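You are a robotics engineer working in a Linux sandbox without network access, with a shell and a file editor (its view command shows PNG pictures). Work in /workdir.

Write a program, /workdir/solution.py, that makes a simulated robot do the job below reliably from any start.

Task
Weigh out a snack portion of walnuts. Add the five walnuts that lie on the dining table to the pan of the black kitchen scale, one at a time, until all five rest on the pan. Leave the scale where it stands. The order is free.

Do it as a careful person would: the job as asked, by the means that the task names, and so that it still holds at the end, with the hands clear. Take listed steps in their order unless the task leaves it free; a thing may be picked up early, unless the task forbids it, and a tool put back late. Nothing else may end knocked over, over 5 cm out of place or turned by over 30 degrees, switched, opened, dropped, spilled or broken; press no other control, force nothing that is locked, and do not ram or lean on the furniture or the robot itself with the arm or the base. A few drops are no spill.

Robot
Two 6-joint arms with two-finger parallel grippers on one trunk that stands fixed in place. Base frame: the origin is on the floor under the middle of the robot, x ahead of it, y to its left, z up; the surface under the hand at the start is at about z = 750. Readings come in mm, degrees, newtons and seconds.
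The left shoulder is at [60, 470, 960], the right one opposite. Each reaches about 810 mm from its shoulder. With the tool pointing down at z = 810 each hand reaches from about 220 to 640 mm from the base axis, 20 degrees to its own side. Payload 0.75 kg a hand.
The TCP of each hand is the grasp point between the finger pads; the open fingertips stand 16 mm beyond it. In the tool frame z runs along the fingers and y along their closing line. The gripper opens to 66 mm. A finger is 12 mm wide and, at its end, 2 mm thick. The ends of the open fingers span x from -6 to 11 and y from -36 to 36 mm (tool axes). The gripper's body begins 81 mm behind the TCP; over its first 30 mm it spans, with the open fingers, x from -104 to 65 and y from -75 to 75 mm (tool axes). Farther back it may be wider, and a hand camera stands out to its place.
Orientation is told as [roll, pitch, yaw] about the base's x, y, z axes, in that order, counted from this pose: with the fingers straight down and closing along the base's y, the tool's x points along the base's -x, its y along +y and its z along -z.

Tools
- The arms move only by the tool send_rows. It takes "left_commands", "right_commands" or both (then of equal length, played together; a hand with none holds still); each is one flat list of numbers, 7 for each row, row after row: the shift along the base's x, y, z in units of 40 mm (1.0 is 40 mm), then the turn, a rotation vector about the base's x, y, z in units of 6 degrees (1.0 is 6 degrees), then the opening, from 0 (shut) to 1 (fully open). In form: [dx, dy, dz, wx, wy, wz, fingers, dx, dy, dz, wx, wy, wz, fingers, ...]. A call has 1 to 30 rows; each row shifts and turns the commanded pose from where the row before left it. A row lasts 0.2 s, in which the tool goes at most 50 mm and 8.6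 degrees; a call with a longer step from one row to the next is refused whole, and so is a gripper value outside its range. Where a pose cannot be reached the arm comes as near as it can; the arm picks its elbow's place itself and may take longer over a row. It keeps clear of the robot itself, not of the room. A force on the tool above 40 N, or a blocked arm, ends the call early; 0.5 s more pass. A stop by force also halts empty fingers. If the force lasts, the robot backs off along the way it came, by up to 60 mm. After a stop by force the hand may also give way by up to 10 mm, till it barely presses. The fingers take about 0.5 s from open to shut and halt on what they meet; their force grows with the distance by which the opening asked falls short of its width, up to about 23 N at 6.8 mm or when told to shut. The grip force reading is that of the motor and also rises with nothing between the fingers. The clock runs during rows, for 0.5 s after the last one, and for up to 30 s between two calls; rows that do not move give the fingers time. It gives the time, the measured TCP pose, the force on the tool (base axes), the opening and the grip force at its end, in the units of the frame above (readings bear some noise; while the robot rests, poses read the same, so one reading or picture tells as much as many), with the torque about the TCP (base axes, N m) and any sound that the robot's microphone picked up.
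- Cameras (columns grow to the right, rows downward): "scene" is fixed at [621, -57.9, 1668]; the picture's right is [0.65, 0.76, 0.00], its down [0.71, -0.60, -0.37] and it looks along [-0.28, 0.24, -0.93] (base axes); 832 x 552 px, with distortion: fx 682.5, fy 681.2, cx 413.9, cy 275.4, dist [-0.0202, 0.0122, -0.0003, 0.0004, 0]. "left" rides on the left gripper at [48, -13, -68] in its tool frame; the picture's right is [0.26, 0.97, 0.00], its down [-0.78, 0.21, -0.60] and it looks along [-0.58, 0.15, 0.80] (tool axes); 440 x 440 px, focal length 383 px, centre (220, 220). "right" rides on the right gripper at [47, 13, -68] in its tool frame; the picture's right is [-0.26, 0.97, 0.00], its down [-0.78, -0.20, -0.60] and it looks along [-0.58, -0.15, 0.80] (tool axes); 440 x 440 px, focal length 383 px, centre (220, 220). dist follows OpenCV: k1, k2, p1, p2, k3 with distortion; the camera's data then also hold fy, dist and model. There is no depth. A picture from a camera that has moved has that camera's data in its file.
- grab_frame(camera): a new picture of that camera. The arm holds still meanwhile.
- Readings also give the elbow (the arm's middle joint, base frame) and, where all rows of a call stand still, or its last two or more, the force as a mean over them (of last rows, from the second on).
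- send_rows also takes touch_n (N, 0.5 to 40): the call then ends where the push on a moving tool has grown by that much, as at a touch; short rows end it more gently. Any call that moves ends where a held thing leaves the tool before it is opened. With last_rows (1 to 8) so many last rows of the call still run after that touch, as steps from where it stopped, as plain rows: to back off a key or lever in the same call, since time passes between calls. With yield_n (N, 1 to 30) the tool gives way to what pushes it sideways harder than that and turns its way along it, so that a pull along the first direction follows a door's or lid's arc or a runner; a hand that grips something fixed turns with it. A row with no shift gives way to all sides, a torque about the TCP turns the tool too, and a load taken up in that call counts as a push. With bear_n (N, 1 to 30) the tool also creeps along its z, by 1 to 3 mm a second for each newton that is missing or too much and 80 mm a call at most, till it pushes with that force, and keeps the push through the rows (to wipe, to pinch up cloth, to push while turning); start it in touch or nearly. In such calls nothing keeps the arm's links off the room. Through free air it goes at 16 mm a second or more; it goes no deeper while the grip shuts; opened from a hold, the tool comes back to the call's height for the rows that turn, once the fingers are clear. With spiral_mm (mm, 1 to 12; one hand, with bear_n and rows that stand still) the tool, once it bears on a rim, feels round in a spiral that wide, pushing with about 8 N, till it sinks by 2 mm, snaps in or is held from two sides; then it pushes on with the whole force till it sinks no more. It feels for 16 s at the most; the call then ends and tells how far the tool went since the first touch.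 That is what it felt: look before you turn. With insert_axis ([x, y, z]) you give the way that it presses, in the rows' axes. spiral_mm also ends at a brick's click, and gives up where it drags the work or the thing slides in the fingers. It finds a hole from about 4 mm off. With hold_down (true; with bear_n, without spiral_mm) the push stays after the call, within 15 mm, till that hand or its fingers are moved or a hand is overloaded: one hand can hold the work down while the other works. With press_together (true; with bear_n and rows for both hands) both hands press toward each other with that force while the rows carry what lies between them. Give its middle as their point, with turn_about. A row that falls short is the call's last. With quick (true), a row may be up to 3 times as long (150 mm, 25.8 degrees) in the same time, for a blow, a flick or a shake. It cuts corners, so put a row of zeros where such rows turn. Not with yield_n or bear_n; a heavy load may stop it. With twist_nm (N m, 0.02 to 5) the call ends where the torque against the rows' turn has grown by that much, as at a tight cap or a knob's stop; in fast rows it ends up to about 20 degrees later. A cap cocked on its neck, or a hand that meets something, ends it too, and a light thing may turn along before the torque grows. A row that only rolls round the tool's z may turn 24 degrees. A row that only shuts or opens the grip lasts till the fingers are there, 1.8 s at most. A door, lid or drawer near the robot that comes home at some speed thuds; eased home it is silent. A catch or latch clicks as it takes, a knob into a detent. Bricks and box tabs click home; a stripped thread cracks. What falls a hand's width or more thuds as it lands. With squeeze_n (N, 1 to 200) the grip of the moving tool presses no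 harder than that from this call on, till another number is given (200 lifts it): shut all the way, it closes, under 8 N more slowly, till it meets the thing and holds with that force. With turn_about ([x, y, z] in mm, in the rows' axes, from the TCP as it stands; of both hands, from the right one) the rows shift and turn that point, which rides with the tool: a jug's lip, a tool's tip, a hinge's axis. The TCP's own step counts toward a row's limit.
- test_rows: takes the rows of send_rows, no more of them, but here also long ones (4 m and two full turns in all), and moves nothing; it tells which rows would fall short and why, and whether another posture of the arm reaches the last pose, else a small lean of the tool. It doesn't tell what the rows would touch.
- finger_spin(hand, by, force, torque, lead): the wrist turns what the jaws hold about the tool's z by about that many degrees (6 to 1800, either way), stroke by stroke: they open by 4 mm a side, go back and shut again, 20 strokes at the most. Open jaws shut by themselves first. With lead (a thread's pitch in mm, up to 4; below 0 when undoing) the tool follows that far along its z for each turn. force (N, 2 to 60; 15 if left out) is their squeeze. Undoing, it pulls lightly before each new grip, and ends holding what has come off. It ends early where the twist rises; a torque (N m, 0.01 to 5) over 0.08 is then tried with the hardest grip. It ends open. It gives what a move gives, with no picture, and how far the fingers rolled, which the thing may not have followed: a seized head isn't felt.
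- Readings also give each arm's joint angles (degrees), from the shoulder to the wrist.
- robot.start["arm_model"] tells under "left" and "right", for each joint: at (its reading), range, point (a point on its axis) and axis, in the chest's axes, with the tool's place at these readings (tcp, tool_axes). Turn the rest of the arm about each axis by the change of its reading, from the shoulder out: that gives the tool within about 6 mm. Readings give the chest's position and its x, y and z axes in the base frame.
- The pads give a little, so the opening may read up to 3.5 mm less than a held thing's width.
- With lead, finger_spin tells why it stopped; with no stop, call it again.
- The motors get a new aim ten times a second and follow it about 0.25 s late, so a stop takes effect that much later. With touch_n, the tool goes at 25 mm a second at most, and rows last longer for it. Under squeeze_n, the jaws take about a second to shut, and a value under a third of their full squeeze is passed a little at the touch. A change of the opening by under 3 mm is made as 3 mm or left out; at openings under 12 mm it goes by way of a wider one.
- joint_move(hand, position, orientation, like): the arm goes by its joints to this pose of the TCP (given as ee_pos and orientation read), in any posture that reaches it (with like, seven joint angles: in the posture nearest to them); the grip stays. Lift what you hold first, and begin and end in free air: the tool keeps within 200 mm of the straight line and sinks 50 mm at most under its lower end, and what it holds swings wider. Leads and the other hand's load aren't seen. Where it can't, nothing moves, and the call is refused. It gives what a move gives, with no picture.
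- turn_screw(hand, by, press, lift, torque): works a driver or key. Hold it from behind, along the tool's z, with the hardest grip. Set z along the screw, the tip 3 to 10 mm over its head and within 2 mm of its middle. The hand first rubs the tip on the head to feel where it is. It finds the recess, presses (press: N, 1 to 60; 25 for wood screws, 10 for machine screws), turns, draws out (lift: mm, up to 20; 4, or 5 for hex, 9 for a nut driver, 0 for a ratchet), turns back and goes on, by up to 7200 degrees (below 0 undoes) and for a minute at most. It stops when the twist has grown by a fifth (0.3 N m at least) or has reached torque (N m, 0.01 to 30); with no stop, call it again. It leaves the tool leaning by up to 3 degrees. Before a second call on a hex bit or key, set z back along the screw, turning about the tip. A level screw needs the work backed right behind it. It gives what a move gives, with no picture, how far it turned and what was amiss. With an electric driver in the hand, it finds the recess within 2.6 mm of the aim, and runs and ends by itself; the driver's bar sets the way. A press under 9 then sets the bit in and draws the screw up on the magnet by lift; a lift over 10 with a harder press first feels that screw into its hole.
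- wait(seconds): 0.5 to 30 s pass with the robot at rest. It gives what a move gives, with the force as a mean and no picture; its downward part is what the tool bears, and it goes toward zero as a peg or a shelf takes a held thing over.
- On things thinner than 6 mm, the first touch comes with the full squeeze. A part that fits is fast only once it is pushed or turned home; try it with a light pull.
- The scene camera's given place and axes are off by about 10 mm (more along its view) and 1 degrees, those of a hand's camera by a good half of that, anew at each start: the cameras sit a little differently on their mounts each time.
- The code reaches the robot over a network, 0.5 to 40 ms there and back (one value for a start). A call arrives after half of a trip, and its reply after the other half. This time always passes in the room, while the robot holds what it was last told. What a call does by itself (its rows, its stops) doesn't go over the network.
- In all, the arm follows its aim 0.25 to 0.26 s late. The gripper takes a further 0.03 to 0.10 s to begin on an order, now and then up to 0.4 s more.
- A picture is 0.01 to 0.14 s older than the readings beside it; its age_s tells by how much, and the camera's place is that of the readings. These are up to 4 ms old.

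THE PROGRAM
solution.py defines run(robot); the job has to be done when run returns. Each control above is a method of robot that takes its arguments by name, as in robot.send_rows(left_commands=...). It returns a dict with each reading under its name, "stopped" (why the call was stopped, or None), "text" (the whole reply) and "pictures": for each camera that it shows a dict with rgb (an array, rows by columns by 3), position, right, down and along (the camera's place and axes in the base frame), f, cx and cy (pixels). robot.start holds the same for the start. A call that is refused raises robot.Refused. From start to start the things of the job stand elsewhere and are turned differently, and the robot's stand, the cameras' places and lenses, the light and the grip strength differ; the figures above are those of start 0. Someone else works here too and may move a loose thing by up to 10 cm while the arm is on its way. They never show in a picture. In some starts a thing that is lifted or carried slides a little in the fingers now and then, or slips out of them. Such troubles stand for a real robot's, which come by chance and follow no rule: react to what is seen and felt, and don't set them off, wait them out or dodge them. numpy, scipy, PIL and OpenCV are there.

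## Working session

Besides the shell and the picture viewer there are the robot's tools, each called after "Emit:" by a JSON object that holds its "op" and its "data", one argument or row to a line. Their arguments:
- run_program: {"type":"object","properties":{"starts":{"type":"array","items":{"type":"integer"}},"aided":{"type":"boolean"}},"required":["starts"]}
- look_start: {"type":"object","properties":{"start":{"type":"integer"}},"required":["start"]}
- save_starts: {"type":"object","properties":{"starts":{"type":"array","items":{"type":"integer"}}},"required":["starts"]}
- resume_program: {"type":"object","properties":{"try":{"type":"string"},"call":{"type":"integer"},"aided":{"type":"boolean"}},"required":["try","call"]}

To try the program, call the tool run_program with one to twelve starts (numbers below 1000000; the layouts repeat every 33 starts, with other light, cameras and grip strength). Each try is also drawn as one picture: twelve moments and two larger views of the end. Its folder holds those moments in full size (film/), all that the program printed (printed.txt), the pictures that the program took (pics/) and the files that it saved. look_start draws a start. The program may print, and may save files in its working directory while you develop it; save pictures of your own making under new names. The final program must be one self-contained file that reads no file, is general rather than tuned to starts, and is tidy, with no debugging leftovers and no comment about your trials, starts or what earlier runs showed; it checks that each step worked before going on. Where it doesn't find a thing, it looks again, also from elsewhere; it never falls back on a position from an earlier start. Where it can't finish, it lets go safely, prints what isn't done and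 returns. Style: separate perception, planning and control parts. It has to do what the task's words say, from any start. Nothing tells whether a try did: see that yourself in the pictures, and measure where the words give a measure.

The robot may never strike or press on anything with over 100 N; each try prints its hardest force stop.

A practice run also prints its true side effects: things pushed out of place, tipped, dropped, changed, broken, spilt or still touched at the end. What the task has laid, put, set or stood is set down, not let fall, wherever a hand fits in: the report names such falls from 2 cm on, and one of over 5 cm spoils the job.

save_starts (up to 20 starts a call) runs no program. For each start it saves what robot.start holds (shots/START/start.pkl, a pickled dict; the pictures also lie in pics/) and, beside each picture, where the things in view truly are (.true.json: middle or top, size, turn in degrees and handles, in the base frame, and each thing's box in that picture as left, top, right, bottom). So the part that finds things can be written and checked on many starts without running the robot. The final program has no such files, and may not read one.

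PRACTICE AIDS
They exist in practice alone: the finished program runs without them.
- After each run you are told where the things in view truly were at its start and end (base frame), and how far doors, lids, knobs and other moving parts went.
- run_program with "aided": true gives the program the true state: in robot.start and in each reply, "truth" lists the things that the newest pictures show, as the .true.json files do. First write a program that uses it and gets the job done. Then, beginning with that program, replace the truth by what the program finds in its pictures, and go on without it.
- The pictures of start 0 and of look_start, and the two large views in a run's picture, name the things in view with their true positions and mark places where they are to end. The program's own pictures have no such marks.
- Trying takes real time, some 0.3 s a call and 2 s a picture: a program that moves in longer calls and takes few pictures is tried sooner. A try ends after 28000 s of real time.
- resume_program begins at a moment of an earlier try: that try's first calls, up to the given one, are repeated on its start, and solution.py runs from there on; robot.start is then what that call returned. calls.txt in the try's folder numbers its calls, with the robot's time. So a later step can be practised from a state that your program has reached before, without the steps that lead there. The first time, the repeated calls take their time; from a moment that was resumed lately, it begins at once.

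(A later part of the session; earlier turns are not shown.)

Emit:
{"op": "run_program", "data": {
  "starts": [100,103,104,105,106,107]
}}

```text
start 100: the program ran to its end; ended at 236 s after 143 calls; force stops 0; side effects: none; picture: runs/008_start100/film.png
truly, at the start (base frame, mm): walnut middle [409.0, -68.0, 761.0], turned 38.0 degrees; kitchen scale pan top [518.0, 100.0, 768.0], turned -90.0 degrees; walnut middle [534.0, -28.0, 761.0], turned -169.0 degrees; walnut middle [589.0, 290.0, 761.0], turned -61.0 degrees; walnut middle [500.0, 254.0, 761.0], turned -155.0 degrees; walnut middle [337.0, 273.0, 761.0], turned -168.0 degrees; kitchen scale tare button middle [414.0, 45.0, 769.0], slid to -0.0 (shut 0.0, open 2.0); kitchen scale middle [500.0, 100.0, 759.0], turned -90.0 degrees; mug middle [612.0, -154.0, 798.0], turned -50.0 degrees; lunch box lid middle [780.0, 298.0, 804.0], turned to -0.0 degrees (shut 0.0, open 130.0); lunch box middle [780.0, 300.0, 775.0], turned 0.0 degrees; salt shaker middle [750.0, 100.0, 794.0], turned -90.0 degrees
truly, at the end (base frame, mm): walnut middle [517.0, 99.0, 779.0], turned 47.0 degrees; kitchen scale pan top [518.0, 100.0, 768.0], turned -90.0 degrees; walnut middle [480.0, 65.0, 779.0], turned -160.0 degrees; walnut middle [481.0, 138.0, 779.0], turned -66.0 degrees; walnut middle [560.0, 60.0, 779.0], turned -167.0 degrees; walnut middle [553.0, 141.0, 779.0], turned -167.0 degrees
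truly, parts that move: kitchen scale tare button slides from 0 (shut) to 2 (open) mm: -0 at the start, -0 to -0 on the way, -0 at the end; lunch box lid turns from 0 (shut) to 130 (open) degrees: -0 at the start, -0 to -0 on the way, -0 at the end
[5 t=11] right walnut [534.3 -29.7 761. ] lean 25 spot [-20. -38.] cost 18 | [-0.  -0.3  6.7]>[ 0.2 -1.1  0.3] n1 | [-0.8 -0.1  4.1]>[ 0.9 -0.1  0.9] n1
[31 t=54] left walnut [408.5 -72.2 761. ] lean 25 spot [18.  0.] cost 14 | [0.8 0.3 4.1]>[ 0.2 -0.5 -0.3] n2 | [ 1.7 -1.3  6.4]>[0.2 0.8 0.9] n1
[60 t=102] left walnut [587.5 286.3 761. ] lean 5 spot [-20.  38.] cost 7 | [ 0.2 -1.8  5.4]>[-0.   0.8 -1.6] n3 | [ 2.  -1.6  9.8]>[ 1.1 -0.3 -0.8] n1
[88 t=146] left walnut [339.4 271.1 761. ] lean 5 spot [56. 38.] cost 11 | [-0.9 -2.9  7.3]>[-0.2 -0.5  0.2] n1 | [0.1 0.7 6.3]>[ 0.1  1.  -0.7] n2
[115 t=190] left walnut [500.8 253.5 761. ] lean 15 spot [ 56. -38.] cost 14 | [0.2 0.8 5.9]>[0.9 1.  0.6] n2 | [-2.  -1.3  3.1]>[ 0.5 -0.6 -0.7] n1
Done: all 5 walnuts rest on the pan.
maxF 27.6 shoulder 60.1 gauge [1.0, 1.0]

start 103: the program ran to its end; ended at 247 s after 152 calls; force stops 0; side effects: none; picture: runs/008_start103/film.png
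truly, at the start (base frame, mm): walnut middle [407.0, -74.0, 761.0], turned 103.0 degrees; kitchen scale pan top [518.0, 50.0, 768.0], turned -90.0 degrees; walnut middle [511.0, -106.0, 761.0], turned 9.0 degrees; walnut middle [568.0, 194.0, 761.0], turned 50.0 degrees; walnut middle [438.0, 249.0, 761.0], turned 28.0 degrees; walnut middle [386.0, 178.0, 761.0], turned -73.0 degrees; kitchen scale tare button middle [414.0, -5.0, 769.0], slid to -0.0 (shut 0.0, open 2.0); kitchen scale middle [500.0, 50.0, 759.0], turned -90.0 degrees; mug middle [612.0, -204.0, 798.0], turned -50.0 degrees
truly, at the end (base frame, mm): walnut middle [477.0, 89.0, 779.0], turned 131.0 degrees; kitchen scale pan top [518.0, 50.0, 768.0], turned -90.0 degrees; walnut middle [480.0, 12.0, 779.0], turned 34.0 degrees; walnut middle [559.0, 85.0, 779.0], turned 42.0 degrees; walnut middle [561.0, 9.0, 779.0], turned 19.0 degrees; walnut middle [515.0, 52.0, 779.0], turned -73.0 degrees
truly, parts that move: kitchen scale tare button slides from 0 (shut) to 2 (open) mm: -0 at the start, -0 to -0 on the way, -0 at the end; lunch box lid turns from 0 (shut) to 130 (open) degrees: -0 at the start, -0 to -0 on the way, -0 at the end
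[4 t=9] right walnut [ 495.9 -100.4  761. ] lean 15 spot [-20. -38.] cost 9 | [-0.6 -0.1  4.1]>[ 1.6 -0.2  0.7] n3 | [-0.6 -0.   5.7]>[ 0.9 -0.6 -0.2] n1
[32 t=56] left walnut [399.  -80.1 761. ] lean 25 spot [-20.  38.] cost 14 | [1.7 0.2 7.4]>[ 0.2 -0.6 -1.9] n3 | [-0.3  2.1  5.8]>[0.6 0.7 1.7] n3
[64 t=108] left walnut [558.5 196.  761. ] lean 10 spot [56. 38.] cost 7 | [-0.7 -1.2  6.2]>[0.6 0.1 0.4] n2 | [0.6 0.1 5.1]>[1.2 0.4 0.9] n2
[92 t=151] left walnut [380.4 179.6 761. ] lean 10 spot [18.  0.] cost 9 | [-0.8  1.1  5.7]>[0.6 1.1 0.7] n1 | [-1.7 -0.4  3.8]>[-1.2 -0.5  0.8] n1
[120 t=194] left walnut [431.8 251.3 761. ] lean 10 spot [ 56. -38.] cost 21 | [-2.   2.6  6.6]>[-0.1 -0.3 -1.1] n2 | [-1.9 -0.1  3.2]>[1.8 0.2 1. ] n3
Done: all 5 walnuts rest on the pan.
maxF 27.7 shoulder 57.9 gauge [1.0, 0.78]

start 104: the program ran to its end; ended at 232 s after 145 calls; force stops 0; side effects: none; picture: runs/008_start104/film.png
truly, at the start (base frame, mm): walnut middle [390.0, -86.0, 761.0], turned 107.0 degrees; kitchen scale pan top [468.0, 100.0, 768.0], turned -90.0 degrees; walnut middle [477.0, -37.0, 761.0], turned -67.0 degrees; walnut middle [493.0, 289.0, 761.0], turned -167.0 degrees; walnut middle [424.0, 264.0, 761.0], turned -172.0 degrees; walnut middle [282.0, 186.0, 761.0], turned -12.0 degrees; kitchen scale tare button middle [364.0, 45.0, 769.0], slid to -0.0 (shut 0.0, open 2.0); kitchen scale middle [450.0, 100.0, 759.0], turned -90.0 degrees; mug middle [562.0, -154.0, 798.0], turned -50.0 degrees; lunch box lid middle [730.0, 298.0, 804.0], turned to -0.0 degrees (shut 0.0, open 130.0); lunch box middle [730.0, 300.0, 775.0], turned 0.0 degrees; salt shaker middle [700.0, 100.0, 794.0], turned -90.0 degrees
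truly, at the end (base frame, mm): walnut middle [505.0, 61.0, 779.0], turned 125.0 degrees; kitchen scale pan top [468.0, 100.0, 768.0], turned -90.0 degrees; walnut middle [433.0, 66.0, 779.0], turned -49.0 degrees; walnut middle [505.0, 137.0, 779.0], turned 179.0 degrees; walnut middle [467.0, 100.0, 779.0], turned -149.0 degrees; walnut middle [428.0, 139.0, 779.0], turned -1.0 degrees
truly, parts that move: kitchen scale tare button slides from 0 (shut) to 2 (open) mm: -0 at the start, -0 to -0 on the way, -0 at the end; lunch box lid turns from 0 (shut) to 130 (open) degrees: -0 at the start, -0 to -0 on the way, -0 at the end
[4 t=9] right walnut [484.9 -38.  761. ] lean 15 spot [-20. -38.] cost 12 | [ 0.5 -0.1  5.8]>[ 0.8 -0.4  0.1] n1 | [5.6 2.2 6.3]>[1.4 0.6 1.3] n3
[32 t=55] left walnut [390.5 -84.4 761. ] lean 25 spot [ 56. -38.] cost 13 | [-0.2  0.2  6.3]>[ 1.  -1.1 -0.5] n2 | [3.9 0.3 6.7]>[0.9 0.3 2.4] n3
[61 t=103] left walnut [494.8 290.8 761. ] lean 0 spot [56. 38.] cost 5 | [0.2 0.1 7.4]>[-0.5 -0.3 -0.1] n2 | [-0.4 -0.   5.6]>[0.2 0.1 0.6] n2
[89 t=145] left walnut [285.5 187.6 761. ] lean 0 spot [-20.  38.] cost 5 | [-0.9 -1.1  6. ]>[-1.4  0.6 -1.1] n3 | [ 1.2 -0.   7.3]>[-0.8 -0.7 -0.1] n1
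[118 t=190] left walnut [426.7 264.7 761. ] lean 0 spot [18.  0.] cost 7 | [-0.5  0.9  6.9]>[-0.7  1.  -0.9] n1 | [1.2 0.1 7.8]>[ 0.2 -0.8 -0.8] n3
Done: all 5 walnuts rest on the pan.
maxF 27.2 shoulder 57.3 gauge [1.0, 1.0]

start 105: the program ran to its end; ended at 240 s after 148 calls; force stops 0; side effects: none; picture: runs/008_start105/film.png
truly, at the start (base frame, mm): walnut middle [446.0, -99.0, 761.0], turned 119.0 degrees; kitchen scale pan top [518.0, 50.0, 768.0], turned -90.0 degrees; walnut middle [572.0, -90.0, 761.0], turned 35.0 degrees; walnut middle [607.0, 190.0, 761.0], turned -180.0 degrees; walnut middle [469.0, 179.0, 761.0], turned 21.0 degrees; walnut middle [328.0, 183.0, 761.0], turned -168.0 degrees; kitchen scale middle [500.0, 50.0, 759.0], turned -90.0 degrees; lunch box lid middle [780.0, 248.0, 804.0], turned to -0.0 degrees (shut 0.0, open 130.0); kitchen scale tare button middle [414.0, -5.0, 769.0], slid to -0.0 (shut 0.0, open 2.0); lunch box middle [780.0, 250.0, 775.0], turned 0.0 degrees; salt shaker middle [750.0, 50.0, 794.0], turned -90.0 degrees
truly, at the end (base frame, mm): walnut middle [481.0, 14.0, 779.0], turned 124.0 degrees; kitchen scale pan top [518.0, 50.0, 768.0], turned -90.0 degrees; walnut middle [560.0, 17.0, 779.0], turned 88.0 degrees; walnut middle [475.0, 90.0, 779.0], turned 165.0 degrees; walnut middle [557.0, 87.0, 779.0], turned 29.0 degrees; walnut middle [517.0, 51.0, 779.0], turned -169.0 degrees
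truly, parts that move: lunch box lid turns from 0 (shut) to 130 (open) degrees: -0 at the start, -0 to -0 on the way, -0 at the end; kitchen scale tare button slides from 0 (shut) to 2 (open) mm: -0 at the start, -0 to -0 on the way, -0 at the end
[5 t=10] right walnut [ 447.7 -104.6  761. ] lean 10 spot [-20. -38.] cost 11 | [ 1.2 -0.4  9.4]>[-0.7 -0.5 -1.7] n1 | [0.6 0.7 6.9]>[2.3 0.5 2. ] n3
[33 t=55] right walnut [568.1 -89.4 761. ] lean 30 spot [ 56. -38.] cost 25 | [1.5 0.6 7.5]>[ 0.7  0.2 -1.3] n2 | [4.9 0.6 4.8]>[ 2.1 -0.1  1.2] n3
[62 t=103] left walnut [606.1 190.6 761. ] lean 15 spot [-20.  38.] cost 8 | [-0.4 -1.7  5.1]>[ 0.5  0.3 -1.1] n1 | [-0.7 -0.4  6. ]>[ 1.7 -0.1  2.6] n3
[90 t=148] left walnut [330.1 188.8 761. ] lean 5 spot [18.  0.] cost 12 | [ 0.5 -0.5  6. ]>[ 1.3 -0.3 -0.1] n1 | [-0.7  1.4  5. ]>[1.8 0.  1.1] n3
[120 t=195] left walnut [471.7 181.3 761. ] lean 10 spot [56. 38.] cost 9 | [-0.1 -0.6  6.6]>[-0.9  0.6 -1.1] n2 | [1.2 0.7 4. ]>[1.8 0.2 1.3] n3
Done: all 5 walnuts rest on the pan.
maxF 31.2 shoulder 62.7 gauge [1.0, 0.92]

start 106: the program ran to its end; ended at 232 s after 146 calls; force stops 0; side effects: none; picture: runs/008_start106/film.png
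truly, at the start (base frame, mm): walnut middle [357.0, -61.0, 761.0], turned -65.0 degrees; kitchen scale pan top [468.0, 100.0, 768.0], turned -90.0 degrees; walnut middle [440.0, -113.0, 761.0], turned 95.0 degrees; walnut middle [511.0, 239.0, 761.0], turned 155.0 degrees; walnut middle [392.0, 279.0, 761.0], turned 98.0 degrees; walnut middle [259.0, 269.0, 761.0], turned -154.0 degrees; kitchen scale tare button middle [364.0, 45.0, 769.0], slid to -0.0 (shut 0.0, open 2.0); kitchen scale middle [450.0, 100.0, 759.0], turned -90.0 degrees; mug middle [562.0, -154.0, 798.0], turned -50.0 degrees; lunch box lid middle [730.0, 298.0, 804.0], turned to -0.0 degrees (shut 0.0, open 130.0); salt shaker middle [700.0, 100.0, 794.0], turned -90.0 degrees; lunch box middle [730.0, 300.0, 775.0], turned 0.0 degrees
truly, at the end (base frame, mm): walnut middle [506.0, 62.0, 779.0], turned -48.0 degrees; kitchen scale pan top [468.0, 100.0, 768.0], turned -90.0 degrees; walnut middle [433.0, 65.0, 779.0], turned 107.0 degrees; walnut middle [507.0, 137.0, 779.0], turned 145.0 degrees; walnut middle [429.0, 139.0, 779.0], turned 86.0 degrees; walnut middle [466.0, 100.0, 779.0], turned -120.0 degrees
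truly, parts that move: kitchen scale tare button slides from 0 (shut) to 2 (open) mm: -0 at the start, -0 to -0 on the way, -0 at the end; lunch box lid turns from 0 (shut) to 130 (open) degrees: -0 at the start, -0 to -0 on the way, -0 at the end
[5 t=11] right walnut [ 447.8 -108.9  761. ] lean 15 spot [-20. -38.] cost 16 | [ 0.5 -0.2  5.3]>[ 0.  -0.4  0.8] n1 | [ 2.4 -1.7  4.3]>[ 1.3 -0.2  1.3] n3
[33 t=57] left walnut [358.2 -59.7 761. ] lean 15 spot [ 56. -38.] cost 10 | [ 0.4 -2.8  5.7]>[ 0.8 -0.9  0.4] n1 | [-0.4  2.4  3.4]>[2.2 0.  1.4] n3
[61 t=103] left walnut [513.6 237.  761. ] lean 5 spot [56. 38.] cost 4 | [-0.4  0.1  6.1]>[0.7 0.4 0.9] n3 | [0.5 0.3 6.6]>[0.6 0.9 0.9] n2
[90 t=146] left walnut [398.6 278.7 761. ] lean 0 spot [-20.  38.] cost 5 | [-1.4  0.3  5.8]>[-0.5  0.1 -2. ] n2 | [-0.4  0.9  6.9]>[-0.6  0.7  0.5] n1
[117 t=185] left walnut [266.9 268.3 761. ] lean 0 spot [18.  0.] cost 10 | [-1.6  0.3  6.3]>[-0.5 -0.8 -0.6] n2 | [-2.7 -0.9  5.1]>[-0.2  0.7 -0.3] n2
Done: all 5 walnuts rest on the pan.
maxF 30.7 shoulder 56.1 gauge [1.0, 0.93]

start 107: the program ran to its end; ended at 234 s after 145 calls; force stops 0; side effects: none; picture: runs/008_start107/film.png
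truly, at the start (base frame, mm): walnut middle [414.0, -131.0, 761.0], turned 6.0 degrees; kitchen scale pan top [518.0, 50.0, 768.0], turned -90.0 degrees; walnut middle [504.0, -106.0, 761.0], turned 150.0 degrees; walnut middle [564.0, 176.0, 761.0], turned -65.0 degrees; walnut middle [441.0, 213.0, 761.0], turned 119.0 degrees; walnut middle [383.0, 207.0, 761.0], turned -100.0 degrees; kitchen scale tare button middle [414.0, -5.0, 769.0], slid to -0.0 (shut 0.0, open 2.0); kitchen scale middle [500.0, 50.0, 759.0], turned -90.0 degrees; lunch box lid middle [780.0, 248.0, 804.0], turned to -0.0 degrees (shut 0.0, open 130.0); lunch box middle [780.0, 250.0, 775.0], turned 0.0 degrees; mug middle [612.0, -204.0, 798.0], turned -50.0 degrees; salt shaker middle [750.0, 50.0, 794.0], turned -90.0 degrees
truly, at the end (base frame, mm): walnut middle [562.0, 19.0, 779.0], turned 8.0 degrees; kitchen scale pan top [518.0, 50.0, 768.0], turned -90.0 degrees; walnut middle [481.0, 14.0, 779.0], turned 164.0 degrees; walnut middle [482.0, 90.0, 779.0], turned -53.0 degrees; walnut middle [554.0, 91.0, 779.0], turned 107.0 degrees; walnut middle [520.0, 52.0, 779.0], turned -102.0 degrees
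truly, parts that move: kitchen scale tare button slides from 0 (shut) to 2 (open) mm: -0 at the start, -0 to -0 on the way, -0 at the end; lunch box lid turns from 0 (shut) to 130 (open) degrees: -0 at the start, -0 to -0 on the way, -0 at the end
[4 t=9] right walnut [ 518.5 -108.1  761. ] lean 15 spot [-20. -38.] cost 12 | [0.5 1.5 5.8]>[1.4 0.3 0.7] n1 | [5.6 1.3 7.4]>[-1.1  0.6 -0.1] n2
[31 t=53] right walnut [ 412.4 -134.1  761. ] lean 15 spot [ 56. -38.] cost 23 | [1.  1.1 7.3]>[-0.7  0.5 -0.9] n2 | [ 1.1 -0.1  4.9]>[2.2 0.2 0.8] n3
[60 t=101] left walnut [560.4 170.7 761. ] lean 10 spot [-20.  38.] cost 6 | [-0.8  0.8  5.3]>[ 0.3  1.1 -0.3] n2 | [-0.9  0.4  5.5]>[ 1.6 -0.4  1.3] n3
[89 t=146] left walnut [377.5 209.  761. ] lean 10 spot [18.  0.] cost 10 | [-0.3  1.2  6.5]>[ 0.4  0.4 -0.2] n1 | [ 2.  -0.7  6.7]>[ 1.8 -0.7  1.4] n3
[119 t=193] left walnut [436.  214.6 761. ] lean 10 spot [56. 38.] cost 10 | [0.3 1.8 7. ]>[0.3 0.1 0.2] n1 | [ 2.1 -0.2  6.2]>[-0.6  0.5  0.1] n2
Done: all 5 walnuts rest on the pan.
maxF 30.6 shoulder 60.8 gauge [1.0, 1.0]
```

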